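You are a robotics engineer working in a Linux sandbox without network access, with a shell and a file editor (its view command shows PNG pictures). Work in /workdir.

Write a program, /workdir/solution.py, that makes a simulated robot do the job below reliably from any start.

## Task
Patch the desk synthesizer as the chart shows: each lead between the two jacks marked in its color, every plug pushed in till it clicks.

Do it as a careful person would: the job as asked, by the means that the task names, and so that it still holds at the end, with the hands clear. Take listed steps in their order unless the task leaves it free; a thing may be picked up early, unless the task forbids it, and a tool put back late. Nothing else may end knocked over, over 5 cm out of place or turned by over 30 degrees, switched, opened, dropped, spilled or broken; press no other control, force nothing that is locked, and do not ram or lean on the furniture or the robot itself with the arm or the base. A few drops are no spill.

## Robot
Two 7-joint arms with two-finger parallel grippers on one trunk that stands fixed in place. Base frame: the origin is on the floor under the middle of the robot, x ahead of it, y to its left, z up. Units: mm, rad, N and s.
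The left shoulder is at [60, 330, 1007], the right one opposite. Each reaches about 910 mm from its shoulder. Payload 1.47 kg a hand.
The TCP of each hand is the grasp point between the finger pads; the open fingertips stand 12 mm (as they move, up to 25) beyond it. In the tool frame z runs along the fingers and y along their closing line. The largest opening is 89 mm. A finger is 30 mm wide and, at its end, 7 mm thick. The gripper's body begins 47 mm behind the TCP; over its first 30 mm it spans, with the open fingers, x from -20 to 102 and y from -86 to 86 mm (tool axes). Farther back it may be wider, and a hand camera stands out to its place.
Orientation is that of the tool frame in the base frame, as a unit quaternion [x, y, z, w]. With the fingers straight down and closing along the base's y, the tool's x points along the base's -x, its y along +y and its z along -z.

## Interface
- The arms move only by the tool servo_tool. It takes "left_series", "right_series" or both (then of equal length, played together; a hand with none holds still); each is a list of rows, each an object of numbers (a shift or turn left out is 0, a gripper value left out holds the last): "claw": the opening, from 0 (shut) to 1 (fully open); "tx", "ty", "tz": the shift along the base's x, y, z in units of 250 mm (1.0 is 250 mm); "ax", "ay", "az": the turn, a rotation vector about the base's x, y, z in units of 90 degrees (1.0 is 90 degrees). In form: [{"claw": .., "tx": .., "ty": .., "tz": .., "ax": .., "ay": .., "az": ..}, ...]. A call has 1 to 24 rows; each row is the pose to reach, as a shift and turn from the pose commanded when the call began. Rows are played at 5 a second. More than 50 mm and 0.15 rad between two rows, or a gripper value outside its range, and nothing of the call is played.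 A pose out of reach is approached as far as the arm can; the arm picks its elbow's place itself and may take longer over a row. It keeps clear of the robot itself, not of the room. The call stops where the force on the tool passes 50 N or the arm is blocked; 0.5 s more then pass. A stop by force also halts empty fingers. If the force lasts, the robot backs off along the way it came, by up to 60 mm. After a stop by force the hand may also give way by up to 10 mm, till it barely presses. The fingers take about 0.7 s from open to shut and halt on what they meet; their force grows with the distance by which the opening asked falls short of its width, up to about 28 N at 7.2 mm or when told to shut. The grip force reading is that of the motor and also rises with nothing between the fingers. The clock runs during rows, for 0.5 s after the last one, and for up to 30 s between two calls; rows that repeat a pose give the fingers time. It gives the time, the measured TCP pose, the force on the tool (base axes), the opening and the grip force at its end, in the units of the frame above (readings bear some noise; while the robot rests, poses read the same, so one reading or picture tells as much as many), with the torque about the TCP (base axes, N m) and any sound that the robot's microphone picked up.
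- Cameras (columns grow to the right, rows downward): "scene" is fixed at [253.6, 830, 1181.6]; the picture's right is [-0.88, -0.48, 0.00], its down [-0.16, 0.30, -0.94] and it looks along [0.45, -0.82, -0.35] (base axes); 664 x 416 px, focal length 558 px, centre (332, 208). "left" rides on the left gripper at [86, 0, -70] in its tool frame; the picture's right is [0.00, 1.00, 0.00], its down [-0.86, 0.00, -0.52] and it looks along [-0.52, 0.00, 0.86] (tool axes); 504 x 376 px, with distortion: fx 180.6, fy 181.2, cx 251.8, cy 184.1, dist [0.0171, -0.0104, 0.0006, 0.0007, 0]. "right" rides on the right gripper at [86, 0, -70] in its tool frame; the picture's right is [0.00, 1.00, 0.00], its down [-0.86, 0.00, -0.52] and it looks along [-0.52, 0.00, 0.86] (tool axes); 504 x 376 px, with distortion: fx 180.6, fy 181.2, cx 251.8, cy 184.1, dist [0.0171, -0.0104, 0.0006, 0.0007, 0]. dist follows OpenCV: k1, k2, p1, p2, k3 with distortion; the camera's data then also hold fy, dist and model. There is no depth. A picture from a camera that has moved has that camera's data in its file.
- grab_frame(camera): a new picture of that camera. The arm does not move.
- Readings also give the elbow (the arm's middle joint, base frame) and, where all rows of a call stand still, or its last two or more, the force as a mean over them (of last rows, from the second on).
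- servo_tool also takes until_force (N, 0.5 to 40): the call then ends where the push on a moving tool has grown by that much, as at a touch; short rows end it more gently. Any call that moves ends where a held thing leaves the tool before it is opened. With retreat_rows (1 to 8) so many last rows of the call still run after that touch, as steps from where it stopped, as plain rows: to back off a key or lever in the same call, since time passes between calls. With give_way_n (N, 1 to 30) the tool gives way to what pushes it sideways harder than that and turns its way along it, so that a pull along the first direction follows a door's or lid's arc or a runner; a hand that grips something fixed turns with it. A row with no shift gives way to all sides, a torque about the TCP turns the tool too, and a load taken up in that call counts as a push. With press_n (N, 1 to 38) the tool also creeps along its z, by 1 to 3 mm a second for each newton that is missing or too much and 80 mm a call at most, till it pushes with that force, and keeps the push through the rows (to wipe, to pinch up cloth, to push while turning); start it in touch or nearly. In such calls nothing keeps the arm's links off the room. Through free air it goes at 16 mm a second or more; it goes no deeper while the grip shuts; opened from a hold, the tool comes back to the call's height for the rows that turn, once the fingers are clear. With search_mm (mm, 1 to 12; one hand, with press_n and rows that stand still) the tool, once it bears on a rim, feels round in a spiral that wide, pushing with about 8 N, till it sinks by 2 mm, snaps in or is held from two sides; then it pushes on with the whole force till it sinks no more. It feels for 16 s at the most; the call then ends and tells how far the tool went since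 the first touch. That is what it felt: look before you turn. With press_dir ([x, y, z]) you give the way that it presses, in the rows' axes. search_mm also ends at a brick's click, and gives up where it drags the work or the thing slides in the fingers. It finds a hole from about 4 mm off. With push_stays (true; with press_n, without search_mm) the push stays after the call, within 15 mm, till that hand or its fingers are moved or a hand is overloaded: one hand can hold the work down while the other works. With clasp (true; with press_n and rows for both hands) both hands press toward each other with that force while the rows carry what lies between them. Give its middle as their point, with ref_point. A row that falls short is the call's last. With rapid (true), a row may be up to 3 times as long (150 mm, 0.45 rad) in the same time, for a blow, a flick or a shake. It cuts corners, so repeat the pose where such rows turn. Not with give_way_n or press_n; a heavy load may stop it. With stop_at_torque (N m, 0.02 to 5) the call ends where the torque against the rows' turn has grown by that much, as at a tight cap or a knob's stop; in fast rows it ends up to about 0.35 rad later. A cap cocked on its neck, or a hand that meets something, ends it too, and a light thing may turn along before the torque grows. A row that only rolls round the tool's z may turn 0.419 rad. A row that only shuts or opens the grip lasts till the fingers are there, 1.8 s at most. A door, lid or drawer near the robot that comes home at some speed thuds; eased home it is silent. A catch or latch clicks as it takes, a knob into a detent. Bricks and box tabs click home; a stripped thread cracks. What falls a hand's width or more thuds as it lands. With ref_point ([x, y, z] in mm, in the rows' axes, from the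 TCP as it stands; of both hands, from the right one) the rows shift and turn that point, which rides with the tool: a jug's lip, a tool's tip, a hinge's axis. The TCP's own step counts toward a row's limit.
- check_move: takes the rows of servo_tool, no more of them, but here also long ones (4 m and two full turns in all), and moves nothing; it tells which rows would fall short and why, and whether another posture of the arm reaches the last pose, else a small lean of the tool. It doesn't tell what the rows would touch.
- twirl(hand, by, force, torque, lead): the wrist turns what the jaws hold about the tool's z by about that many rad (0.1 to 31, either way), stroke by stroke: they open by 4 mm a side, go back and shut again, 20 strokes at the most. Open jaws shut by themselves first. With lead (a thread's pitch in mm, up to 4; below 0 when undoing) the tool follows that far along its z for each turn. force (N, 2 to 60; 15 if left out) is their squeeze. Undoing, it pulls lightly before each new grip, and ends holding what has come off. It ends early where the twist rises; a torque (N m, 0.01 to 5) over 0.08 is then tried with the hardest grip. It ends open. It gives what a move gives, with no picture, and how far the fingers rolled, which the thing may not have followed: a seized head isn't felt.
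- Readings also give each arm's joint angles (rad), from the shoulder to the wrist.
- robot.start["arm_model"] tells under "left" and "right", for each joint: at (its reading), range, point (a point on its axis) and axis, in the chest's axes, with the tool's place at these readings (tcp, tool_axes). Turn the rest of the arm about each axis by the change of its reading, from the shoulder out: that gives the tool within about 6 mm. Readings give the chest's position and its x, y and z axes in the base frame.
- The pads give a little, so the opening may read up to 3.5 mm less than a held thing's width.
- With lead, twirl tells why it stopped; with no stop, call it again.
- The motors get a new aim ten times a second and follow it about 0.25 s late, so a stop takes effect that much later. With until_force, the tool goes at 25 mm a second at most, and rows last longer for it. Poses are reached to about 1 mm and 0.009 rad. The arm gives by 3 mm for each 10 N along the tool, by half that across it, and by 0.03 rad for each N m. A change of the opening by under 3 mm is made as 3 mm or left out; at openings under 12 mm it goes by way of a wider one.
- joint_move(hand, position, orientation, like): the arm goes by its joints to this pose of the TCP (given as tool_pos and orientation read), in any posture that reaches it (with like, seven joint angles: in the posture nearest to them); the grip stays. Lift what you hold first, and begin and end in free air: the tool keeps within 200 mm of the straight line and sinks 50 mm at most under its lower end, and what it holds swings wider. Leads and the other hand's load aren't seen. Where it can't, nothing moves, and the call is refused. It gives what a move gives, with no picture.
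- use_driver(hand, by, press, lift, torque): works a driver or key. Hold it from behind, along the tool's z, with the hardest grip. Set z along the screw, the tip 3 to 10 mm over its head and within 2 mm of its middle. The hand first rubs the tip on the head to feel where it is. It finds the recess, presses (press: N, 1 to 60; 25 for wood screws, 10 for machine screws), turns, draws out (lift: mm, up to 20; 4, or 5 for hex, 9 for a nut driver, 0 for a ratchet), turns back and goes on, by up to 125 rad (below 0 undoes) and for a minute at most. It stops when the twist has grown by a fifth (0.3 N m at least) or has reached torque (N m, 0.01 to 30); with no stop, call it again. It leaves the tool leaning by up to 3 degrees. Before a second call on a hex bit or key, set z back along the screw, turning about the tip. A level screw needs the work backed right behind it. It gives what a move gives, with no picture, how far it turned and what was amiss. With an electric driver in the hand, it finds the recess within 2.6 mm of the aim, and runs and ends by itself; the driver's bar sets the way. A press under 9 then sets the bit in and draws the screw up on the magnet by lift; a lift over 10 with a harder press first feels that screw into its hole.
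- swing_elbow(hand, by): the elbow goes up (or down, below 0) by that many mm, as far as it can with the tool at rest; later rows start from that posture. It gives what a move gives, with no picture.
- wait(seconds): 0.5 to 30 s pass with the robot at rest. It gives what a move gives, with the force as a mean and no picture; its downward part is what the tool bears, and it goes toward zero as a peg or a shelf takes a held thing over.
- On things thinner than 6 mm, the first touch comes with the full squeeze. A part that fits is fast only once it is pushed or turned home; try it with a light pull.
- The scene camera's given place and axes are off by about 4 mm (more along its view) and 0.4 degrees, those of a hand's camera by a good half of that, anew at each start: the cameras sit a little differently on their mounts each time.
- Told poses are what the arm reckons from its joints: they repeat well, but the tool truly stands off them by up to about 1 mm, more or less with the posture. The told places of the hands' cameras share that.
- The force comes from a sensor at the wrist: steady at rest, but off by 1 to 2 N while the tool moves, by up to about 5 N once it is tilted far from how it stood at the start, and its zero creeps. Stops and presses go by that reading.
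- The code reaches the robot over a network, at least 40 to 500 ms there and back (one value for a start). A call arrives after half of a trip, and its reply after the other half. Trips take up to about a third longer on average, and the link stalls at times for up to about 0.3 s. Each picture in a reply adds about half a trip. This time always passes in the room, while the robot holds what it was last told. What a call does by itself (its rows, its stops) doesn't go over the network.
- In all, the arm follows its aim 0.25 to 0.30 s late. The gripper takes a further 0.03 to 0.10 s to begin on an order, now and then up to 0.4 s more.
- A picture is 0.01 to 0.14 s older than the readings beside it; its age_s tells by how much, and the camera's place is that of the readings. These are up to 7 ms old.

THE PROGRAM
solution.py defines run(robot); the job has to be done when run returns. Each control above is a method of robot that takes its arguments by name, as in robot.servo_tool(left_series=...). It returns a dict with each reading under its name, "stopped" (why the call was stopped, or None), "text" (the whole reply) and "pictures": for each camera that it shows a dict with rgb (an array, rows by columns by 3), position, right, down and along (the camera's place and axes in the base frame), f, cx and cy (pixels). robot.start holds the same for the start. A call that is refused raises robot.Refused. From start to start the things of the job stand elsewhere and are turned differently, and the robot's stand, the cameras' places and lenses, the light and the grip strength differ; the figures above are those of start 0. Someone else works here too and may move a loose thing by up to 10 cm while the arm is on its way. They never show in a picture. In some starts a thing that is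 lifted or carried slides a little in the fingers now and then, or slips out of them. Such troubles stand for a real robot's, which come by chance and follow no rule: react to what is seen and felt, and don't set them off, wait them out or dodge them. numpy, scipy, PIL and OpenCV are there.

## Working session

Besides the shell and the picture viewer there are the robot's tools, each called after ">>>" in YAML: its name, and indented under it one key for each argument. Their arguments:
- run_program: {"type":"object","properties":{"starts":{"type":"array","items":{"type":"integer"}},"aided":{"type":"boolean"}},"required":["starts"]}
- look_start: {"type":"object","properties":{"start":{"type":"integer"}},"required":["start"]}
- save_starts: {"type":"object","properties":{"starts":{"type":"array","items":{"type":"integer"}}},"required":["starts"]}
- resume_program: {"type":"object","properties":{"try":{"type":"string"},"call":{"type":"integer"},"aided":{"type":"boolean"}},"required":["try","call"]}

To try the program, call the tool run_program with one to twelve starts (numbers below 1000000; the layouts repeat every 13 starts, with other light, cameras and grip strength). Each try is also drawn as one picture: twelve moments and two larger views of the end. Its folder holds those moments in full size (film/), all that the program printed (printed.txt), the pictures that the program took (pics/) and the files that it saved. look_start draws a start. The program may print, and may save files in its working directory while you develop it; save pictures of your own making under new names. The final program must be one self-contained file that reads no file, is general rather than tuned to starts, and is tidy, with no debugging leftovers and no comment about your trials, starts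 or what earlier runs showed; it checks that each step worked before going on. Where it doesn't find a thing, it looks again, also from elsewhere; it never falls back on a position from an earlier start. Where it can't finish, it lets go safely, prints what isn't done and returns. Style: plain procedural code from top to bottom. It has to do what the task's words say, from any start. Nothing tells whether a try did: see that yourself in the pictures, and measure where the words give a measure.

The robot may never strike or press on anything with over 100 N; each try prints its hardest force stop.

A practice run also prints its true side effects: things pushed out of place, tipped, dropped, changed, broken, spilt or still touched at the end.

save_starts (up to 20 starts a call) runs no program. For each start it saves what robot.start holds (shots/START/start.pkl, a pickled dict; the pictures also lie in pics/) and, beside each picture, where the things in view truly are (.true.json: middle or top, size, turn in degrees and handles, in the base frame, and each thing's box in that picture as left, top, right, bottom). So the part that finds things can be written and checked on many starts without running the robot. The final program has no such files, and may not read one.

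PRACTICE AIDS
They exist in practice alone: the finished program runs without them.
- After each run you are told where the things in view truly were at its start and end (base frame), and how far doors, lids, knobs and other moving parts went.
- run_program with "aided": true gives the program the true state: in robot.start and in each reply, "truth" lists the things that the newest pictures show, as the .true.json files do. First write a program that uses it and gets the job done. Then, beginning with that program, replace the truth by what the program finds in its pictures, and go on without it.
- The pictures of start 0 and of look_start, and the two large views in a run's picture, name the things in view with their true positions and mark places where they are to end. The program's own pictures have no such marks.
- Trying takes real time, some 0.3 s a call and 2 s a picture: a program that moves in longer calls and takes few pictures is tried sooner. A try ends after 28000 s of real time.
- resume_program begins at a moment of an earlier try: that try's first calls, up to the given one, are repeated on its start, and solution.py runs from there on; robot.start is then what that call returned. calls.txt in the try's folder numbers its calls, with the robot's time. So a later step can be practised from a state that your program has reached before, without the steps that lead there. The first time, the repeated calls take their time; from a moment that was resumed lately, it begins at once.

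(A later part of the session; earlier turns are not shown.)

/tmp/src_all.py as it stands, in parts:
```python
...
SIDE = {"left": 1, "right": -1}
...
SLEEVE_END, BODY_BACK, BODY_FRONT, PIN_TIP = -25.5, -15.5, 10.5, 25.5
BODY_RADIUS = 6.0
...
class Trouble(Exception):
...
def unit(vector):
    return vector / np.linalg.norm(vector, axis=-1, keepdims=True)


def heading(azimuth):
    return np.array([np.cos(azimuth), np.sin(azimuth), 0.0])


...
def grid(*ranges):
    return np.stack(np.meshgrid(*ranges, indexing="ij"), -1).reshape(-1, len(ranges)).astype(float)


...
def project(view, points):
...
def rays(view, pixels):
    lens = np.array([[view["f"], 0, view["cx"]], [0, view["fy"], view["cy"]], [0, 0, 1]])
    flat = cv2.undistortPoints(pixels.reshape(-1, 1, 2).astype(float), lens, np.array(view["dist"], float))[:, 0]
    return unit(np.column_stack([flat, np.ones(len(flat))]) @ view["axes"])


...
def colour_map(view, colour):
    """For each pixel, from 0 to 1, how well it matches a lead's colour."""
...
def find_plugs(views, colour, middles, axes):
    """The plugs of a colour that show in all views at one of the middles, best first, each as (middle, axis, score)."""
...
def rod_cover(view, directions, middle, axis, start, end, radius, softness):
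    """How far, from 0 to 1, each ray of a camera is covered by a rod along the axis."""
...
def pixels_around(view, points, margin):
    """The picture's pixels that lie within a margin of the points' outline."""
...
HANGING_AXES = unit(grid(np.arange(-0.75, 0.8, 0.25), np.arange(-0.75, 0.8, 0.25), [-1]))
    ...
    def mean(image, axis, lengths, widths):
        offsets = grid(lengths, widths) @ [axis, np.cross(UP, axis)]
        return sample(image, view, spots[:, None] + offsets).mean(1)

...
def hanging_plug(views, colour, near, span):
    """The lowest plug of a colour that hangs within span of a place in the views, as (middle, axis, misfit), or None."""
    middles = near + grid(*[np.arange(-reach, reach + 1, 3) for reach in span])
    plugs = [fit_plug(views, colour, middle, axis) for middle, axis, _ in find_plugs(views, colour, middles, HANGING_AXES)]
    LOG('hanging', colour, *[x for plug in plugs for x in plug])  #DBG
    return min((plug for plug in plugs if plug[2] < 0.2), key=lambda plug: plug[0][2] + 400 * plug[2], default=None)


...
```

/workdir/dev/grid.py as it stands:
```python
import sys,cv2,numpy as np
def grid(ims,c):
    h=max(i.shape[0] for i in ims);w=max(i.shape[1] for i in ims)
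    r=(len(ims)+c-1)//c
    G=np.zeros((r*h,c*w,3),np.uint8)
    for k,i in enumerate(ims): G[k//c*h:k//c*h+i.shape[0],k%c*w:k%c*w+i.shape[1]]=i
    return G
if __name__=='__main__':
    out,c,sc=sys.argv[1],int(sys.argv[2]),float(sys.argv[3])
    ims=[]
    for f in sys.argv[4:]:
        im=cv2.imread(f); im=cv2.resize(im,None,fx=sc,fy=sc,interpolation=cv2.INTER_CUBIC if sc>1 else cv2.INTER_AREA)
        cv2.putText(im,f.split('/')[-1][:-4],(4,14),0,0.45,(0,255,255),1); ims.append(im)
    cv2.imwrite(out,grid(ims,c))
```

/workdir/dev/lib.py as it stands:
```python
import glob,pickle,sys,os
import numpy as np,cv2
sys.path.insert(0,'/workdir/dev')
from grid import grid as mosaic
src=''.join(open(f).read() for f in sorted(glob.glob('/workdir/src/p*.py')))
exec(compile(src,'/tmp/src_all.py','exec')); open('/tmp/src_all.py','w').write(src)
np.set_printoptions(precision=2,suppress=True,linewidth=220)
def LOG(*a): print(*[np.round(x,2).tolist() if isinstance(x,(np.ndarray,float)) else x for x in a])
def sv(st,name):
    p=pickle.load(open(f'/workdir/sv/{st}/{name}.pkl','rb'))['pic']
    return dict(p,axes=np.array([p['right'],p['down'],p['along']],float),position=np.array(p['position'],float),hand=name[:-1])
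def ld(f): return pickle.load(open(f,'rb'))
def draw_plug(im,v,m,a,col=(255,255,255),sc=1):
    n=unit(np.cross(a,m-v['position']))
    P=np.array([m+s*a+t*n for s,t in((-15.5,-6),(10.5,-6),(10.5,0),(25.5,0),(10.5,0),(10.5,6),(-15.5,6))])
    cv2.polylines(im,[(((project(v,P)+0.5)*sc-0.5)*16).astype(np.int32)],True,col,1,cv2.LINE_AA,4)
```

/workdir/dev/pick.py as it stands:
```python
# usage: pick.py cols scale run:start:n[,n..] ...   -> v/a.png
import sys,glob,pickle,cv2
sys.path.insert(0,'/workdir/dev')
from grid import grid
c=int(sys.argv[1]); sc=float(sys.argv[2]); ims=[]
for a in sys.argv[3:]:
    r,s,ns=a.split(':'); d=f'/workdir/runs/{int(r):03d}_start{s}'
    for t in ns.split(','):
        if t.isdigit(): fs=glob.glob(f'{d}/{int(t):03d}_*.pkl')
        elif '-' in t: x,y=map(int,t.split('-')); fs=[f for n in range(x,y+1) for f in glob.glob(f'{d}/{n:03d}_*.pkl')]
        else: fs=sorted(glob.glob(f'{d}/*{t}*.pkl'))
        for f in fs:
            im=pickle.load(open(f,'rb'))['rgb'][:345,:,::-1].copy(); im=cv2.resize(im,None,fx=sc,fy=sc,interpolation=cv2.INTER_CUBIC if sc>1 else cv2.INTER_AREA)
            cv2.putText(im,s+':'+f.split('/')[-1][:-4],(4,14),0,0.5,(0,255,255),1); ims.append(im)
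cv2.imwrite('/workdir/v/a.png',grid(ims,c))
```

View /workdir/v/a.png

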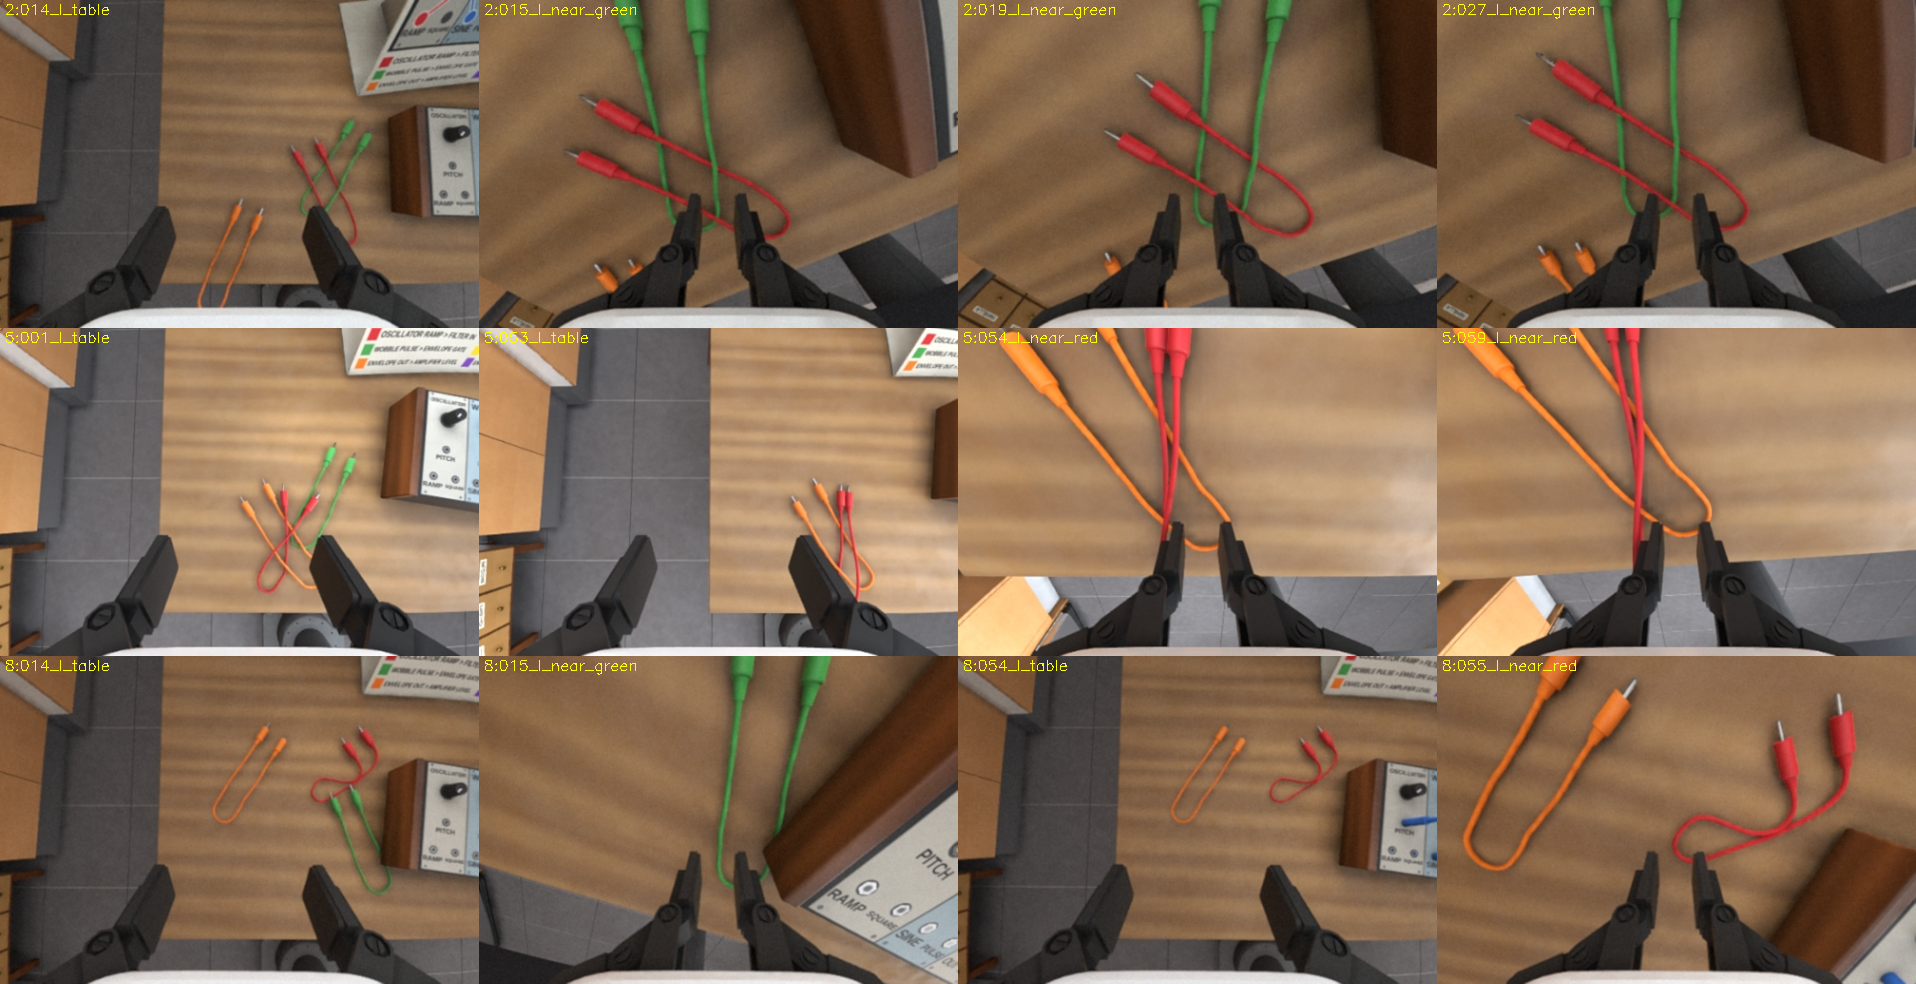

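```bash
cd /workdir && f(){ awk -v a=$2 -v b=$3 '$1>=a && $1<=b' runs/032_start$1/log.txt | grep -v " posture\| lying" | cut -c1-200; }; f 6 95 205; python dev/pick.py 4 0.95 32:6:23,24,28,29,30,31,32,37,38,39,40,41
```

```text
  96.7 caught 12.0 [-10.39, -0.09, 13.71] [-0.95, 0.0, 0.31] from pinch [-0.49, -1.82, -209.34] [0.02, -0.03, -1.0]
  96.7 legs [178.87]
 100.5 look 22 right above_green
 100.5 panel [706.47, -2.11, 795.86] -11.38 [-0.0, -0.0, 0.0] [-0.0, 0.0, 0.0] [0.0, 0.12, 0.68] [-0.0, 0.01, -0.01] [13] 0.13
 100.5 above [0.27, -0.0, 0.04] 13
 102.4 look 23 right hover_green
 102.4 panel [706.15, -2.05, 795.85] -11.36 [-0.0, -0.0, 0.0] [0.0, -0.0, 0.0] [0.0, 0.09, 0.45] [0.01, 0.03, -0.03] [13, 13] 0.21
 102.4 hole [-0.08, 0.03, 0.03] 26
 107.9 down [-0.11, 0.4, 10.64] [0.1, 1.1, 3.0]
 109.0 push [-0.11, 0.4, 6.64] [-1.4, -0.5, 4.1]
 110.0 push [-0.21, 0.4, 6.14] [-1.2, -0.5, 7.5]
 111.0 push [-0.11, 0.3, 5.14] [-1.3, -2.2, 10.7]
 112.0    ! servo_tool None snap
 112.0 push [-0.11, 0.7, 0.44] [0.6, 0.4, 8.9]
 121.8 look 24 right far_green
 124.2 look 25 right far_green
 124.2 hanging green [639.93, -9.04, 896.97] [0.06, -0.14, -0.99] 0.02 [665.16, 58.87, 806.42] [-0.03, -0.01, -1.0] 0.04
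 126.4 look 26 right close_green
 129.4 look 27 right close_green
 131.3 look 28 right close_green
 131.3 hanging green [665.55, 58.73, 805.02] [-0.0, -0.01, -1.0] 0.01 [665.47, 58.7, 805.08] [-0.01, 0.0, -1.0] 0.02
 136.1 caught 12.4 [-12.77, 0.77, 13.65] [-0.95, 0.0, 0.3] from pinch [35.18, 8.62, -201.93] [-0.0, -0.01, -1.0]
 136.1 legs [178.87, 175.14]
 138.5    ! servo_tool None pop
 140.4 look 29 right above_green
 140.4 panel [711.09, -6.66, 795.83] -11.85 [0.0, 0.0, -0.0] [-0.0, -0.0, -0.0] [-0.0, 0.06, 0.26] [0.0, 0.0, -0.0] [2] 0.1
 140.4 above [4.89, -4.49, 0.02] 2
 140.4 TROUBLE green the synthesizer is not where it was 3.2 12.0
 140.4 look 30 left trouble
 140.4 look 31 right trouble
 149.3 look 32 right panel
 149.3 design [690.0, -5.0, 796.7, -0.14] 1.94
 149.3 panel [697.29, -6.93, 796.69] -8.05 [0.0, 0.0, 0.0] [0.0, -0.0, -0.0] [-0.0, -0.02, -0.15] [-0.0, 0.0, -0.0] [15] 0.07
 154.0 look 33 right far_green
 156.3 look 34 right far_green
 156.3 hanging green [628.94, -16.63, 897.6] [0.06, -0.14, -0.99] 0.06 [633.41, -12.29, 888.25] [0.4, 0.38, -0.83] 0.12
 158.2 look 35 right close_green
 161.2 look 36 right close_green
 163.1 look 37 right close_green
 163.1 hanging green [627.6, -16.46, 896.53] [0.08, -0.11, -0.99] 0.09 [627.6, -16.44, 896.54] [0.08, -0.11, -0.99] 0.05
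 168.4 caught 12.0 [-10.75, 0.13, 13.48] [-0.95, -0.0, 0.3] from pinch [9.54, -56.68, -111.4] [0.08, -0.11, -0.99]
 168.4 legs [178.87, 96.86]
 172.5 look 38 right above_green
 172.5 panel [696.59, -6.93, 796.64] -8.14 [0.0, 0.0, 0.0] [-0.0, 0.0, 0.0] [-0.0, -0.12, -0.7] [-0.0, 0.01, -0.01] [8] 0.15
 172.5 above [-0.69, 0.02, -0.04] 8
 174.3 look 39 right hover_green
 174.3 panel [696.85, -6.96, 796.64] -8.12 [-0.0, -0.0, -0.0] [-0.0, 0.0, -0.0] [0.0, -0.12, -0.79] [-0.02, 0.01, -0.01] [8, 10] 0.24
 174.3 hole [-0.44, -0.02, -0.05] 18
 179.3 down [1.93, 1.09, 8.77] [3.1, 1.6, 1.9]
 180.4 push [1.83, 1.29, 7.27] [-0.2, 0.4, 5.2]
 181.4 push [1.83, 0.99, 4.77] [-1.1, -0.3, 6.1]
 182.5 push [1.83, 0.99, 3.87] [-2.2, -0.7, 8.4]
 183.5 push [1.43, 0.89, 2.97] [-1.0, -0.6, 11.5]
 184.5 push [1.63, 1.19, 2.27] [-2.4, -1.7, 15.2]
 185.5 push [1.83, 0.89, 1.67] [-2.3, -1.6, 18.7]
 186.6 push [1.83, 1.19, -0.43] [-2.6, -1.2, 19.9]
 187.6 push [1.93, 1.19, -0.63] [-3.0, -1.6, 24.3]
 188.6 push [2.13, 1.09, -0.73] [-4.4, -2.7, 28.6]
 196.6 shoulder 6.8
 197.7 push [1.43, 0.89, 26.67] [-2.3, -1.3, 5.0]
 198.7 push [1.33, 0.89, 26.67] [-2.2, -0.8, 7.6]
 199.7 push [1.83, 1.29, 26.67] [-3.5, -1.6, 12.5]
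 200.7 push [1.73, 1.29, 26.57] [-3.8, -1.3, 15.6]
 201.7 push [1.73, 1.39, 26.47] [-3.4, -1.1, 19.8]
 202.8 push [1.93, 1.49, 26.47] [-2.7, -0.7, 22.8]
 203.8    ! servo_tool None snap
 203.8 push [2.03, 1.29, 24.77] [-1.6, -1.1, 24.8]
```

View /workdir/v/a.png

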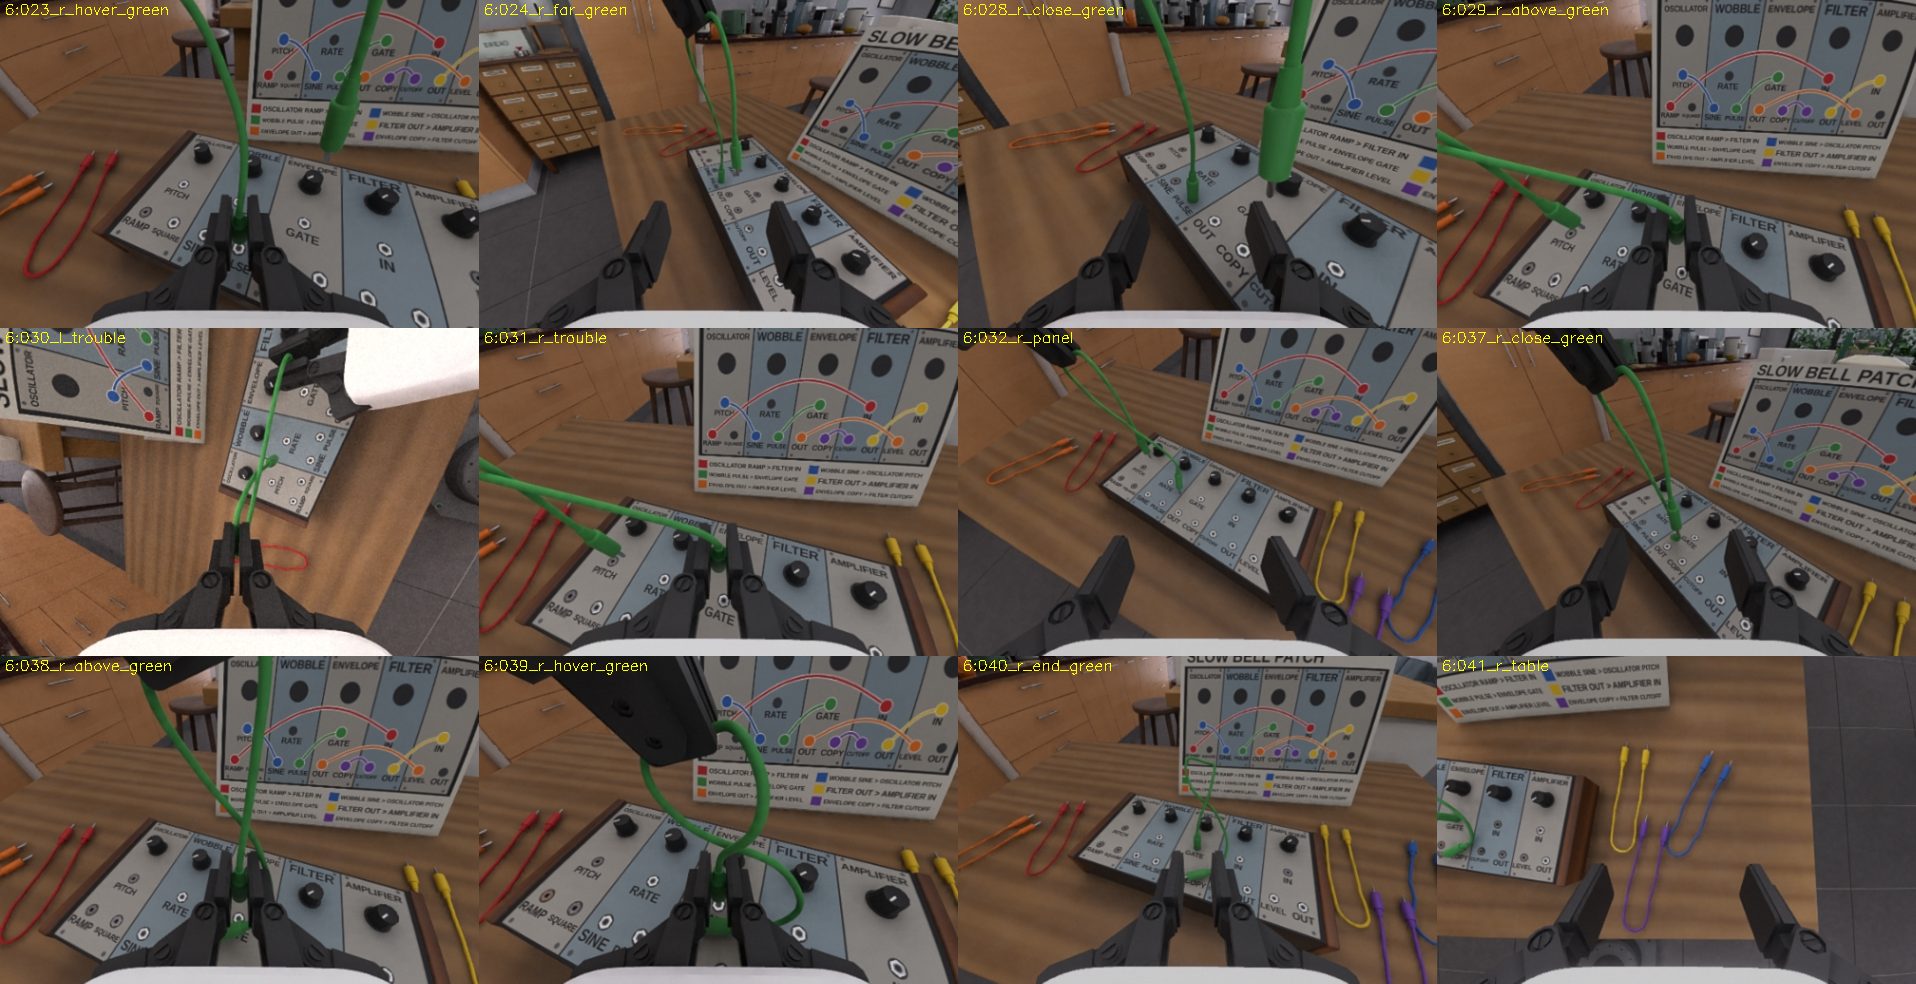

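```bash
cd /workdir && python dev/ins.py 032 | cut -c1-150; for s in 0 2 3 5 6 8 11; do echo == $s $(grep -E " legs .*," runs/032_start$s/log.txt | awk '{printf "%s%s ", $3,$4}'); grep -E " opening | short |pop" runs/032_start$s/log.txt | cut -c1-200| head -5; done
```

```text
 0 # 23 green  r err [ 0.4 -0.3 -0.6] tilt 2 n21 down 13 end [ 0.  -0.8  0.3] F19 
 0 # 30 green  r err [ 1.2 -0.4 -0.2] tilt 1 n15 down 10 end [-0.  -0.6  0.4] F14 
 0 # 41 blue   l err [ 1.7  1.  -0.8] tilt 1 n34 down 9 end [ 0.6 -0.7 22.3] F11 
 0 # 48 blue   l err [0.4 0.4 0. ] tilt 1 n14 down 10 end [ 0.5  0.1 21.9] F20 
 0 #191 purple l  n23 down 9 end [ 0.6 -0.1 -2.2] F14 
 0 #198 purple l  n27 down 10 end [ 0.5 -0.  -0.6] F13 
 0 #209 orange r err [-0.2  0.4  0.5] tilt 2 n19 down 13 SEARCH [ 0.4 -1.4  1.9] end [ 0.  -0.2 13. ] F9 
 0 #216 orange r err [1.2 0.1 0.2] tilt 0 n21 down 12 end [ 0.4 -0.7 -0.4] F17 
032_start0 8 insertions
11 # 23 green  r err [ 0.5  0.  -0.7] tilt 0 n31 down 10 end [ 0.5 -0.1  0.2] F12 
11 # 30 green  r err [ 1.2  0.2 -0.5] tilt 0 n17 down 10 end [-0.3 -0.1  0.1] F16 
11 # 41 blue   l err [ 1.1 -0.5 -0.5] tilt 0 n35 down 10 end [ 0.1 -0.5  9.8] F21 
11 # 48 blue   l err [ 1.2 -0.  -1. ] tilt 2 n19 down 10 end [ 0.6 -0.4 20.8] F19 
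11 # 59 red    r err [ 1.3  0.4 -1.2] tilt 1 n12 down 10 end [ 0.1 -0.1 -1. ] F17 
11 # 75 red    r err [ 1.3 -0.3 -0.4] tilt 0 n12 down 9 end [-0.3 -0.1 -0.8] F10 
11 #152 purple l  n21 down 9 end [ 0.7 -0.5 -1.1] F8 
11 #159 purple l  n19 down 9 end [ 1.  -0.8 -1.4] F16 
11 #170 orange r err [ 0.   0.1 -1.8] tilt 0 n23 down 9 end [ 1.2 -0.2  0.6] F12 
11 #177 orange r err [ 0.2 -0.3  0.3] tilt 2 n20 down 14 SEARCH [-0.9 -0.9  7. ] end [-0.4 -0.6  0.4] F17 
032_start11 10 insertions
032_start12 0 insertions
 2 # 35 green  r err [ 1.1 -0.4  0.5] tilt 0 n26 down 9 end [-0.2  0.6 -0. ] F10 
 2 # 42 green  r err [ 0.9 -0.1 -0.9] tilt 3 n14 down 9 end [ 1.4  1.1 -0.5] F14 
 2 # 53 blue   l err [ 1.1 -0.4 -0.8] tilt 0 n31 down 10 end [ 0.6  0.1 12.8] F20 
 2 # 60 blue   l err [ 0.9  0.1 -1.2] tilt 0 n18 down 10 end [ 1.   0.4 21.8] F21 
 2 # 71 red    r err [0.2 0.1 0.6] tilt 0 n10 down 9 end [0.2 0.6 1.3] F11 
 2 # 78 red    r err [0.5 0.7 0.4] tilt 2 n12 down 10 end [0.7 0.6 0.2] F10 
032_start2 6 insertions
 3 # 23 green  r err [ 0.2  0.4 -1.1] tilt 1 n26 down 9 end [0.2 0.7 0.1] F9 
 3 # 30 green  r err [ 1.3 -0.5  0.1] tilt 1 n17 down 10 end [-0.8  0.2 -0.3] F12 
 3 # 41 blue   l err [ 0.8  1.4 -2. ] tilt 1 n34 down 9 end [ 0.6  1.3 20.6] F24 
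 3 # 48 blue   l err [ 1.4  0.1 -2. ] tilt 1 n20 down 10 end [ 0.9  1.2 21. ] F29 
 3 # 86 red    r err [0.6 0.4 0.4] tilt 1 n10 down 10 end [-0.6  0.7 -0.8] F15 
 3 # 93 red    r err [0.6 0.4 0.3] tilt 1 n12 down 10 end [ 0.2  1.1 -0.4] F16 
 3 #171 purple l  n21 down 8 end [ 1.9  0.8 -2.3] F12 
 3 #178 purple l  n22 down 13 SEARCH [1.5 0.8 4.7] end [ 1.6  0.9 -1.1] F12 
 3 #189 orange r err [ 0.6 -0.3  0.2] tilt 2 n18 down 10 end [-0.2  0.5 -0.5] F17 
 3 #196 orange r err [ 0.1 -0.7  1. ] tilt 1 n19 down 10 SEARCH [-1.4 -0.1  5.3] end [-0.8 -0.7 -0.3] F21 
032_start3 10 insertions
 5 # 25 green  r err [0.9 1.1 0.5] tilt 1 n23 down 9 end [-0.9  0.3  0.9] F13 
 5 # 32 green  r err [ 1.1  1.4 -0.1] tilt 0 n15 down 9 end [ 0.5  0.8 -1.3] F19 
 5 # 43 blue   l err [ 1.7 -0.6 -0.8] tilt 1 n32 down 9 end [ 0.8 -1.2 22.2] F14 
 5 # 50 blue   l err [ 0.9 -1.  -1.2] tilt 1 n13 down 10 end [ 1.4 -1.3 20.2] F28 
032_start5 4 insertions
 6 # 23 green  r err [ 1.4 -0.  -0.3] tilt 0 n26 down 11 end [-0.1  0.7  0.4] F9 
 6 # 39 green  r err [ 2.6 -0.2 -1.4] tilt 1 n18 down 9 end [ 2.   1.3 24.8] F25 
 6 # 50 blue   l err [ 1.6  0.6 -1.4] tilt 1 n31 down 9 end [ 1.8  0.7 21.5] F25 
 6 # 57 blue   l err [-0.5 -0.2  0.7] tilt 0 n17 down 10 end [ 0.5  0.8 22.1] F10 
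 6 #188 purple l  n24 down 9 end [ 1.8  0.8 -1.3] F20 
 6 #195 purple l  n28 down 13 SEARCH [1.8 1.2 3.7] end [ 1.6  0.8 -0. ] F13 
 6 #206 orange r err [0.9 0.4 0.4] tilt 0 n20 down 10 end [ 0.3  0.7 -0.5] F13 
 6 #213 orange r err [2.1 0.2 0.7] tilt 0 n23 down 8 end [ 0.3  0.1 -1.7] F13 
032_start6 8 insertions
 8 # 27 green  r err [1.  0.3 0.2] tilt 0 n23 down 9 end [ 0.1 -0.1 -0.5] F10 
 8 # 34 green  r err [1.6 0.1 0.3] tilt 0 n17 down 8 end [ 0.3 -0.2 -0.1] F10 
 8 # 45 blue   l err [1.  0.1 0.4] tilt 1 n29 down 10 end [ 0.1  0.1 10.5] F26 
 8 # 52 blue   l err [ 4.1 -0.3 -2.9] tilt 5 n15 down 10 SEARCH [ 4.1 -1.4  2.6] end [ 3.  -1.1 14.5] F17 
032_start8 4 insertions
== 0 [191.57,96.64] [203.14,102.23] [200.13,97.63] [196.5,96.18]
== 2 [189.57,83.72] [195.03,101.28] [186.91,97.14]
== 3 [201.05,93.52] [209.33,84.29] [190.2,85.9] [206.41,89.17] [197.46,92.57]
== 5 [192.76,92.92] [194.69,92.68]
== 6 [178.87,175.14] [178.87,96.86] [198.27,92.29] [201.93,92.02] [193.61,103.35]
 138.5    ! servo_tool None pop
== 8 [212.71,89.56] [209.02,107.85]
== 11 [195.09,93.01] [191.2,82.74] [188.4,97.29] [188.4,94.83] [201.19,93.62] [213.33,77.78]
```

```bash
cd /workdir && f(){ awk -v a=$2 -v b=$3 '$1>=a && $1<=b' runs/032_start$1/log.txt | grep -v " lying" | cut -c1-170; }; f 6 340 400; echo; f 2 605 640; echo; f 8 600 665 | grep -v "hanging\|look"
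```

```text
 341.8 shoulder 7.6
 342.9 push [-0.56, 0.99, 27.11] [-1.3, -0.1, 3.5]
 343.9 push [-0.26, 1.19, 27.11] [-1.3, -0.4, 7.9]
 344.9 push [0.14, 0.59, 26.11] [-1.1, 0.2, 10.8]
 345.9    ! servo_tool None snap
 345.9 push [0.54, 0.79, 22.11] [0.5, -0.8, 10.2]
 362.4 look 58 left end_blue
 364.3 posture left [-0.14, 0.374, -0.3, 2.538, -1.059, -1.368, 0.272] [210.0, 367.1, 1260.9]
 364.3 hold left red 0.89 [139.84, 129.75] 76.87 4.0 1.0 False [666.0, 266.0, 741.99] [0.98, 0.17, 0.0]
 367.5 posture left [-0.054, 0.028, 0.026, 2.334, 0.115, 0.171, -0.141] [121.1, 332.2, 1297.9]
 369.1 look 59 left table
 369.1 hold left red 0.91 [141.51, 129.75] 76.87 4.0 1.0 False [666.0, 266.0, 741.99] [0.98, 0.17, 0.0]
 373.6 look 60 left near_red
 373.6 near [666.0, 266.0, 741.99] [0.98, 0.17, 0.0] 0.9997097
 376.2    ! servo_tool stopped in row 2 (left hand): the force on the tool changed by as much as was asked; the c None
 376.2 touch [0.21, -0.43, 0.43] [0.4, 0.0, 0.6]
 377.2 picked 2.8
 378.8 raised 2.8 [0.1, 0.2, 0.1]
 386.9 look 61 left up_red
 390.2 lifted 2.8 [0.1, 0.2, 0.1] [0.106, 0.058, 0.374, 1.546, 0.038, 0.702, -1.138]
 390.2 TROUBLE red the robot refused joint_move: it found no way there; nothing moved 2.8 30.0
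 390.2 look 62 left trouble
 390.2 look 63 right trouble
 396.1 posture right [-0.003, 0.391, -0.436, 2.536, -1.044, -1.407, 0.298] [216.0, -353.0, 1260.0]
 399.0 look 64 right panel
 399.0 design [700.0, -10.0, 796.7, -0.14] 1.92
 399.0 panel [697.25, -6.79, 796.69] -8.05 [0.0, -0.0, 0.0] [0.0, -0.0, -0.0] [0.0, -0.02, -0.15] [-0.0, 0.0, -0.0] [11] 0.05

 609.3 look 88 left above_yellow
 609.3 panel [678.29, -115.58, 796.56] -1.39 [-0.0, -0.05, -0.22] [-0.0, 0.0, -0.0] [0.0, 0.0, 0.0] [0.0, 0.0, 0.0] [2] 0.49
 609.3 above [-8.14, -2.38, -0.02] 2
 609.3 TROUBLE yellow the synthesizer is not where it was 12.3 3.1
 609.3 look 89 left trouble
 609.3 look 90 right trouble
 618.5 posture left [0.131, 0.415, -0.574, 2.531, -1.021, -1.445, 0.339] [221.1, 337.8, 1257.1]
 621.5 look 91 left panel
 621.5 design [680.0, -110.0, 796.7, -0.07] 1.72
 621.5 panel [687.44, -112.81, 796.68] -1.71 [-0.0, -0.04, -0.28] [-0.01, -0.01, 0.0] [0.0, 0.0, 0.0] [0.0, 0.0, 0.0] [6] 0.14
 624.8 look 92 left panel
 624.8 design [680.0, -110.0, 796.7, 0.0] 1.69
 624.8 panel [687.27, -111.34, 796.7] -1.85 [0.0, 0.0, 0.0] [0.0, 0.0, -0.0] [0.0, 0.0, 0.0] [0.0, 0.0, 0.0] [3] 0.02
 629.0 look 93 left panel
 629.0 design [680.0, -115.0, 796.7, 0.0] 1.9
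 629.0 panel [687.46, -113.02, 796.68] -1.69 [0.0, -0.04, -0.25] [-0.01, -0.0, 0.0] [0.0, 0.0, 0.0] [0.0, 0.0, 0.0] [8] 0.13
 634.0 look 94 left panel
 634.0 design [675.0, -105.0, 796.7, 0.0] 1.53
 634.0 panel [675.0, -105.0, 796.7] 0.0 [0.0, 0.0, 0.0] [0.0, 0.0, 0.0] [0.0, 0.0, 0.0] [0.0, 0.0, 0.0] [0] 0
 634.0 TROUBLE fatal the synthesizer is not to be seen

 602.8 panel [664.08, -104.78, 796.65] -5.56 [-0.0, 0.0, 0.0] [-0.0, -0.0, 0.0] [-0.0, -0.18, -2.57] [0.01, -0.01, 0.01] [5] 0.4
 602.8 above [-13.06, -5.72, -0.07] 3
 602.8 TROUBLE red the synthesizer is not where it was 3.2 12.4
 609.4 posture right [0.291, 0.48, -0.742, 2.52, -0.988, -1.525, 0.386] [231.9, -314.9, 1248.8]
 612.3 design [665.0, -100.0, 796.7, -0.14] 1.71
 612.3 panel [670.84, -101.41, 796.69] -7.99 [0.0, -0.0, -0.0] [-0.0, -0.0, 0.0] [-0.0, -0.02, -0.15] [-0.0, 0.0, -0.0] [12] 0.1
 612.3 hold right yellow 0.72 [149.68, 138.98] 68.17 4.0 1.0 False [606.0, -352.0, 741.99] [1.0, -0.09, 0.0]
 617.1 posture right [0.244, 0.033, -0.269, 2.332, 0.145, 0.169, -0.157] [121.9, -329.1, 1297.7]
 618.8 hold right yellow 0.74 [147.7, 138.98] 68.17 4.0 1.0 False [606.0, -352.0, 741.99] [1.0, -0.09, 0.0]
 623.7 near [606.0, -353.0, 741.99] [1.0, -0.09, 0.0] 0.9917003
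 626.3    ! servo_tool stopped in row 2 (right hand): the force on the tool changed by as much as was asked; the  None
 626.3 touch [0.21, -0.38, 0.33] [0.0, 0.3, 0.0]
 627.4 picked 3.2
 629.0 raised 3.2 [-0.3, 0.4, 0.0]
 641.1 lifted 3.2 [-0.3, 0.4, -0.8] [0.213, 0.056, 0.264, 1.546, 0.035, 0.702, -1.127]
 641.1 TROUBLE yellow the robot refused joint_move: it found no way there; nothing moved 2.8 3.2
 643.0    ! servo_tool None thud
 648.8 posture left [-0.003, 0.393, -0.44, 2.532, -1.047, -1.407, 0.305] [216.0, 353.1, 1260.0]
 651.6 design [660.0, -100.0, 796.7, -0.14] 1.87
 651.6 panel [671.22, -101.78, 796.7] -8.1 [0.0, -0.0, -0.06] [-0.0, -0.0, 0.0] [0.0, 0.0, 0.0] [0.0, 0.0, 0.0] [6] 0.12
 654.2 design [670.0, -100.0, 796.7, -0.14] 1.49
 654.2 panel [672.45, -100.57, 796.69] -7.9 [0.0, -0.02, -0.14] [-0.0, -0.0, 0.0] [0.0, 0.0, 0.0] [0.0, 0.0, 0.0] [3] 0.16
 657.9 design [665.0, -100.0, 796.7, -0.14] 1.83
 657.9 panel [671.46, -101.02, 796.7] -8.07 [0.0, -0.01, -0.06] [0.0, 0.0, -0.0] [0.0, 0.0, 0.0] [0.0, 0.0, 0.0] [8] 0.13
 662.6 design [665.0, -100.0, 796.7, -0.14] 1.52
 662.6 panel [665.0, -100.0, 796.7] -8.0 [0.0, 0.0, 0.0] [0.0, 0.0, 0.0] [0.0, 0.0, 0.0] [0.0, 0.0, 0.0] [0] 0
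 662.6 TROUBLE fatal the synthesizer is not to be seen
```

```bash
cd /workdir && f(){ awk -v a=$2 -v b=$3 '$1>=a && $1<=b' runs/032_start$1/log.txt | grep -v " lying\| panel \[" | cut -c1-170; }; f 8 253 335 | grep -v "far_\|posture"; echo; f 11 237 265; cat dev/mis.py; ls -l --time-style=+%H:%M runs/032_start*/log.txt runs/032_start*/001*.pkl | awk '{print $6,$7}'
```

```text
 253.6 look 45 left hover_blue
 253.6 hole [0.28, 0.23, -0.02] 29
 258.8 down [0.41, 0.7, 10.22] [1.3, -0.2, 3.5]
 259.9 push [0.41, 0.4, 9.02] [0.3, 0.1, 6.0]
 260.9 push [0.41, 0.5, 5.72] [-2.4, 2.0, 8.8]
 265.3 shoulder 12.0
 266.5 push [-0.99, 0.6, 26.92] [-1.5, 1.0, 5.3]
 267.5 push [-0.49, 0.2, 26.52] [-1.3, 0.9, 8.1]
 268.6 push [0.11, 0.4, 26.52] [-1.5, 0.6, 13.1]
 269.6 push [0.51, 0.2, 26.22] [-2.2, 1.8, 16.6]
 270.7 push [0.51, 0.1, 26.12] [-2.8, 1.8, 21.2]
 271.7 push [0.91, 0.0, 25.72] [-2.7, 1.3, 24.3]
 272.9 push [0.41, -0.1, 20.82] [-2.7, 1.4, 22.6]
 273.9 push [0.01, 0.1, 18.82] [-1.1, 0.5, 23.4]
 274.9 push [0.21, 0.5, 16.32] [-2.0, 1.2, 25.5]
 276.0    ! servo_tool None snap
 276.0 push [0.11, 0.1, 10.52] [-2.3, 0.5, 25.7]
 289.3 hanging blue [597.52, 37.83, 906.3] [-0.02, 0.04, -1.0] 0.07 [597.94, 37.62, 904.22] [0.02, 0.02, -1.0] 0.05
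 291.2 look 48 left close_blue
 294.2 look 49 left close_blue
 296.2 look 50 left close_blue
 296.2 hanging blue [597.02, 39.01, 905.87] [-0.02, 0.05, -1.0] 0.08 [597.4, 38.67, 904.35] [0.06, -0.0, -1.0] 0.08
 300.6 caught 12.0 [-11.34, -0.08, 14.23] [-0.95, -0.0, 0.31] from pinch [-2.7, 29.67, -134.25] [0.06, -0.0, -1.0]
 300.6 legs [209.02, 107.85]
 304.3 look 51 left above_blue
 304.3 above [0.49, -0.01, -0.02] 9
 306.3 look 52 left hover_blue
 306.3 hole [0.29, 0.24, -0.03] 15
 311.7 down [0.62, -0.19, 10.1] [0.3, -0.9, 3.8]
 312.7 push [0.72, -0.19, 10.1] [-4.4, 1.4, 10.0]
 320.6    ! servo_tool stopped in row 10 (left hand): it sank and bears again, or is held from two sides; the com None
 320.6 search [4.12, -1.39, 2.6] [-0.1, -0.6, 0.8]
 321.7 push [4.02, -1.29, 2.6] [-2.0, 0.1, 4.4]
 322.8 push [3.92, -1.29, 2.6] [-4.2, 1.4, 9.7]
 327.2 shoulder 12.0
 328.2 push [2.92, -1.39, 26.6] [-1.2, -0.1, 4.0]
 329.3 push [3.32, -1.49, 26.4] [-1.3, -0.4, 7.8]
 330.3 push [3.42, -1.49, 26.2] [-2.1, 1.1, 12.6]
 331.4 push [4.52, -2.09, 26.1] [-2.1, 0.5, 15.8]
 332.4 push [4.82, -1.99, 25.9] [-2.8, 0.5, 20.0]
 333.5 push [4.82, -2.09, 25.9] [-3.5, 1.6, 23.3]
 334.5 push [5.02, -2.19, 25.9] [-3.3, 1.0, 27.4]

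 237.6 look 41 left hover_blue
 237.6 hole [0.35, 0.04, 0.02] 35
 243.1 down [-0.39, -0.45, 10.17] [-1.9, 1.1, 5.0]
 244.2 push [-0.49, -0.35, 6.77] [-2.1, 1.1, 6.0]
 248.5 shoulder 12.0
 249.5 push [-0.59, 0.65, 26.97] [-1.0, 1.3, 4.4]
 250.7 push [-0.29, 0.55, 26.37] [0.1, 1.0, 8.2]
 251.8 push [0.01, 0.65, 26.17] [-2.0, 1.7, 13.3]
 252.8 push [0.11, 0.05, 25.67] [-1.2, 1.2, 16.3]
 253.9 push [0.51, -1.35, 24.77] [-2.1, 0.9, 19.6]
 255.0 push [0.21, -0.85, 22.87] [-1.6, 1.1, 21.2]
 256.1 push [0.31, -0.95, 19.67] [-0.8, 0.3, 20.7]
 257.1 push [0.21, -0.45, 16.07] [0.6, 0.1, 20.9]
 258.3 push [0.51, -0.85, 14.67] [-2.2, 1.5, 24.9]
 259.4    ! servo_tool None snap
 259.4 push [0.11, -0.45, 9.77] [-0.1, 0.4, 21.4]
import sys,glob,re,numpy as np,collections
R=collections.defaultdict(list)
for d in sorted(glob.glob('/workdir/runs/'+sys.argv[1]+'*')):
    kind=None
    for l in open(d+'/log.txt'):
        w=l.split()
        if len(w)<2: continue
        if w[1]=='look' and len(w)>4: kind=w[4].split('_')[0]
        if w[1]=='hanging':
            n=[float(x) for x in re.findall(r'-?\d+\.?\d*',l[7:])]
            R[kind,w[2]].append(min(n[6::7]) if n else 9)
for k in sorted(R): print(k,np.sort(R[k]).tolist())
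10:00 runs/032_start0/001_l_table.pkl
10:39 runs/032_start0/log.txt
10:00 runs/032_start11/001_l_table.pkl
10:37 runs/032_start11/log.txt
10:00 runs/032_start12/001_l_table.pkl
10:00 runs/032_start12/log.txt
09:59 runs/032_start2/001_l_table.pkl
10:20 runs/032_start2/log.txt
10:00 runs/032_start3/001_l_table.pkl
10:46 runs/032_start3/log.txt
09:59 runs/032_start5/001_l_table.pkl
10:16 runs/032_start5/log.txt
10:00 runs/032_start6/001_l_table.pkl
10:40 runs/032_start6/log.txt
09:59 runs/032_start8/001_l_table.pkl
10:21 runs/032_start8/log.txt
```

```bash
cd /workdir && cat > dev/t8.py <<'E'
# usage: t8.py run start colour n1 n2 n3 : crops with the fit and the truth
exec(open('/workdir/dev/lib.py').read())
r,s,c=sys.argv[1:4]; V=[ld(glob.glob(f'/workdir/runs/{int(r):03d}_start{s}/{int(n):03d}_*.pkl')[0]) for n in sys.argv[4:]]
p,R=V[-1]['poses'][V[-1]['hand']]; near=p+R[:,2]*[1,1,0]*66-[0,0,26]
for v in V: print([(t['centre'],t.get('tilt')) for t in v.get('truth') or [] if t['name']==c+' plug'])
pl=hanging_plug(V,c,near,(24,24,15)); ims=[]; ms=[]
for v in V:
    x,y=project(v,near).astype(int); im=cv2.resize(v['rgb'][:,:,::-1],None,fx=3,fy=3,interpolation=cv2.INTER_CUBIC)
    if pl: draw_plug(im,v,pl[0],pl[1],sc=3)
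    m=cv2.resize(np.dstack([(colour_map(v,c)*255).astype(np.uint8)]*3),None,fx=3,fy=3)
    sl=np.s_[max(y-70,0)*3:(y+50)*3,(x-60)*3:(x+60)*3]; ims.append(im[sl]); ms.append(m[sl])
cv2.imwrite('/workdir/v/a.png',mosaic(ims+ms,len(V)))
E
python dev/t8.py 32 8 blue 48 49 50
```

```text
[([596.0, 40.0, 909.0], 3), ([632.0, -10.0, 808.0], 0)]
[([596.0, 40.0, 909.0], 3), ([632.0, -10.0, 808.0], 0)]
[([596.0, 40.0, 909.0], 3), ([632.0, -10.0, 808.0], 0)]
hanging blue [597.14, 38.85, 905.63] [-0.01, 0.03, -1.0] 0.08
```

View /workdir/v/a.png

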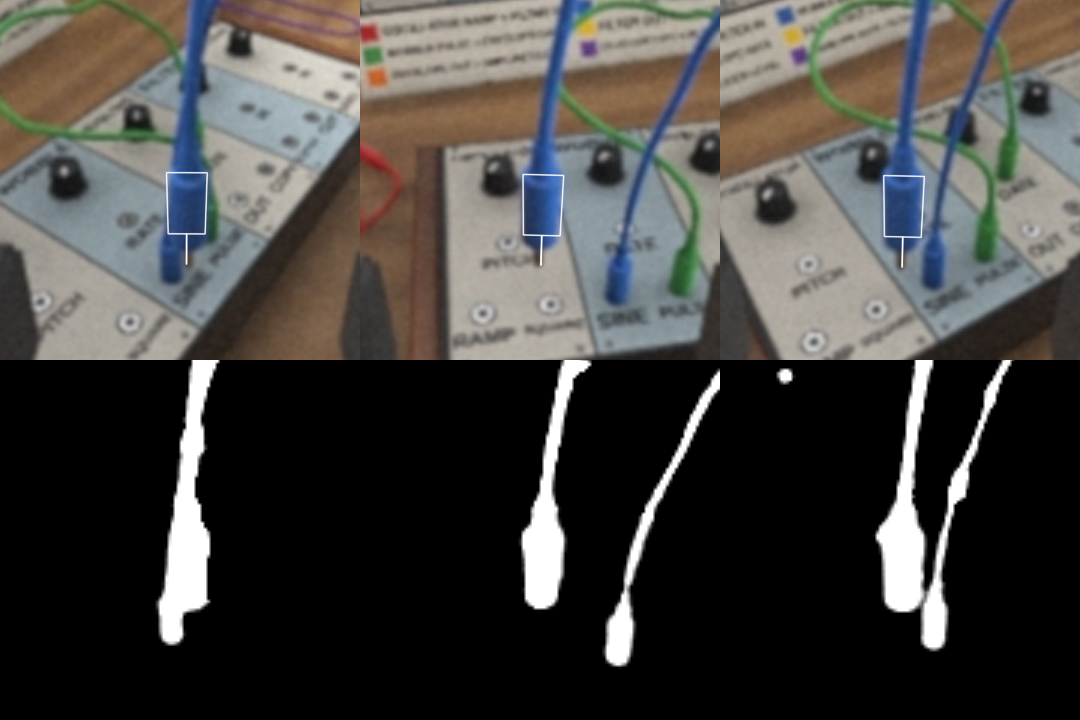

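```bash
cd /workdir && cat > dev/t9.py <<'E'
exec(open('/workdir/dev/lib.py').read())
LOG=lambda *a:None
import os
def data(runs):
    D=[]
    for r in runs:
      for d in sorted(glob.glob(f'/workdir/runs/{r}*')):
        fs=sorted(glob.glob(d+'/*close_*.pkl')); seen=set()
        for i in range(0,len(fs)-2,3):
            V=[ld(f) for f in fs[i:i+3]]; c=fs[i].split('_')[-1][:-4]; key=(c,len(V[0]['st']['lead']['seated']))
            if key in seen: continue
            seen.add(key)
            p,R=V[-1]['poses'][V[-1]['hand']]; near=p+unit(R[:,2]*[1,1,0])*65-[0,0,26]
            T=[np.array(t['centre']) for t in V[-1].get('truth') or [] if t['name']==c+' plug']
            T=min(T,key=lambda t:np.linalg.norm(t-near)) if T else None
            if T is not None and np.linalg.norm(T-near)>20: T=None
            maps=find_plugs(V,c,near+grid(*[np.arange(-r,r+1,3) for r in (24,24,15)]),HANGING_AXES)
            D.append((d.split('/')[-1]+':'+fs[i].split('/')[-1][:3],c,V,T,maps,key[1]))
    return D
D=data(['029','032'])
def make(w,loss,fs):
  def fit(views, colour, middle, axis):
    patches = []
    for view in views:
        pixel_size = np.linalg.norm(middle - view["position"]) / view["f"]
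        pixels = pixels_around(view, middle + np.outer([-18, 12], axis), 12 / pixel_size)
        patches.append((view, rays(view, pixels), colour_map(view, colour)[pixels[:, 1], pixels[:, 0]], pixel_size))
    def pose(x): return middle + x[:3], unit(axis + x[3:6] / 30)
    def residuals(x):
        errors = []
        for view, directions, seen, pixel_size in patches:
            rods = ((BODY_BACK - x[6], BODY_FRONT + x[6], BODY_RADIUS + x[6]), (SLEEVE_END, 0, 3.4 + x[6]), (-45, 0, 2 + x[6]))
            cover = np.max([rod_cover(view, directions, *pose(x), *rod, pixel_size) for rod in rods], 0)
            e=(cover - seen) * pixel_size
            errors.append(e*np.where(e>0,1,w))
        return np.concatenate(errors + [x * 0.05])
    x = least_squares(residuals, np.zeros(7), loss=loss, f_scale=fs, max_nfev=30).x
    e=residuals(x)[:-7]
    return *pose(x), np.sum(e**2*np.where(e>0,1,0.3/w**2))/(312*len(patches))
  return fit
for name,fit in (('now',make(1,'soft_l1',0.3)),('w.55',make(0.55,'soft_l1',0.3)),('w.35',make(0.35,'linear',0.3)),('cauchy',make(1,'cauchy',0.15))):
    E=[];N=[]
    for n,c,V,T,P,k in D:
        if T is None or not P: continue
        m,a,e=min((fit(V,c,m,a) for m,a,_ in P),key=lambda p:p[0][2]+400*p[2]); az=-0.7*SIDE[V[0]['hand']]
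        E.append([(m-T)@heading(az),(m-T)@heading(az+np.pi/2),(m-T)[2],e]); N.append(n+c)
    E=np.array(E); k=np.argsort(-np.linalg.norm(E[:,:3]-E[:,:3].mean(0),axis=1))[:4]
    print(name,len(E),'mean',E.mean(0),'sd',E.std(0),[(N[i],E[i].round(2).tolist()) for i in k])
E
time python dev/t9.py
```

```text
Traceback (most recent call last):
  File "/workdir/dev/t9.py", line 20, in <module>
    D=data(['029','032'])
  File "/workdir/dev/t9.py", line 10, in data
    V=[ld(f) for f in fs[i:i+3]]; c=fs[i].split('_')[-1][:-4]; key=(c,len(V[0]['st']['lead']['seated']))
                                                                          ~~~~~~~~~~^^^^^^^^
KeyError: 'lead'

real	0m0.585s
user	0m0.715s
sys	0m0.065s
```

```bash
cd /workdir && python - <<'E'
s=open('dev/t9.py').read()
s=s.replace("key=(c,len(V[0]['st']['lead']['seated']))","key=(c,len(V[0]['st']['lead']['seated']) if 'lead' in V[0]['st'] else i)")
open('dev/t9.py','w').write(s)
E
time python dev/t9.py
```

```text
now 75 mean [ 0.23 -0.16 -0.85  0.04] sd [0.67 0.73 0.78 0.02] [('032_start8:048blue', [1.61, -0.14, -3.37, 0.08]), ('032_start6:026green', [0.24, -0.56, -2.95, 0.02]), ('029_start8:026blue', [0.48, -1.33, 0.9, 0.03]), ('032_start8:063red', [0.61, 1.59, -1.75, 0.02])]
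w.55 75 mean [ 0.21 -0.16 -0.88  0.03] sd [0.69 0.74 0.77 0.02] [('032_start8:048blue', [1.63, -0.14, -3.24, 0.07]), ('029_start8:026blue', [0.39, -1.33, 1.0, 0.03]), ('032_start6:026green', [0.16, -0.55, -2.91, 0.01]), ('029_start0:040green', [-0.81, 0.08, 0.9, 0.02])]
w.35 75 mean [ 0.16 -0.17 -0.87  0.04] sd [0.75 0.75 0.8  0.02] [('032_start8:048blue', [1.56, -0.16, -3.2, 0.08]), ('029_start8:026blue', [0.37, -1.36, 1.04, 0.03]), ('032_start2:031green', [-1.49, -1.42, 0.02, 0.03]), ('029_start0:040green', [-0.93, 0.07, 1.01, 0.03])]
cauchy 75 mean [ 0.3  -0.15 -0.88  0.04] sd [0.66 0.73 0.78 0.02] [('032_start8:048blue', [1.72, -0.16, -3.44, 0.08]), ('032_start6:026green', [0.25, -0.58, -2.93, 0.02]), ('029_start8:026blue', [0.59, -1.36, 0.75, 0.03]), ('032_start0:205orange', [-0.66, 0.85, 0.53, 0.04])]
real	1m24.265s
user	2m34.007s
sys	0m2.778s
```

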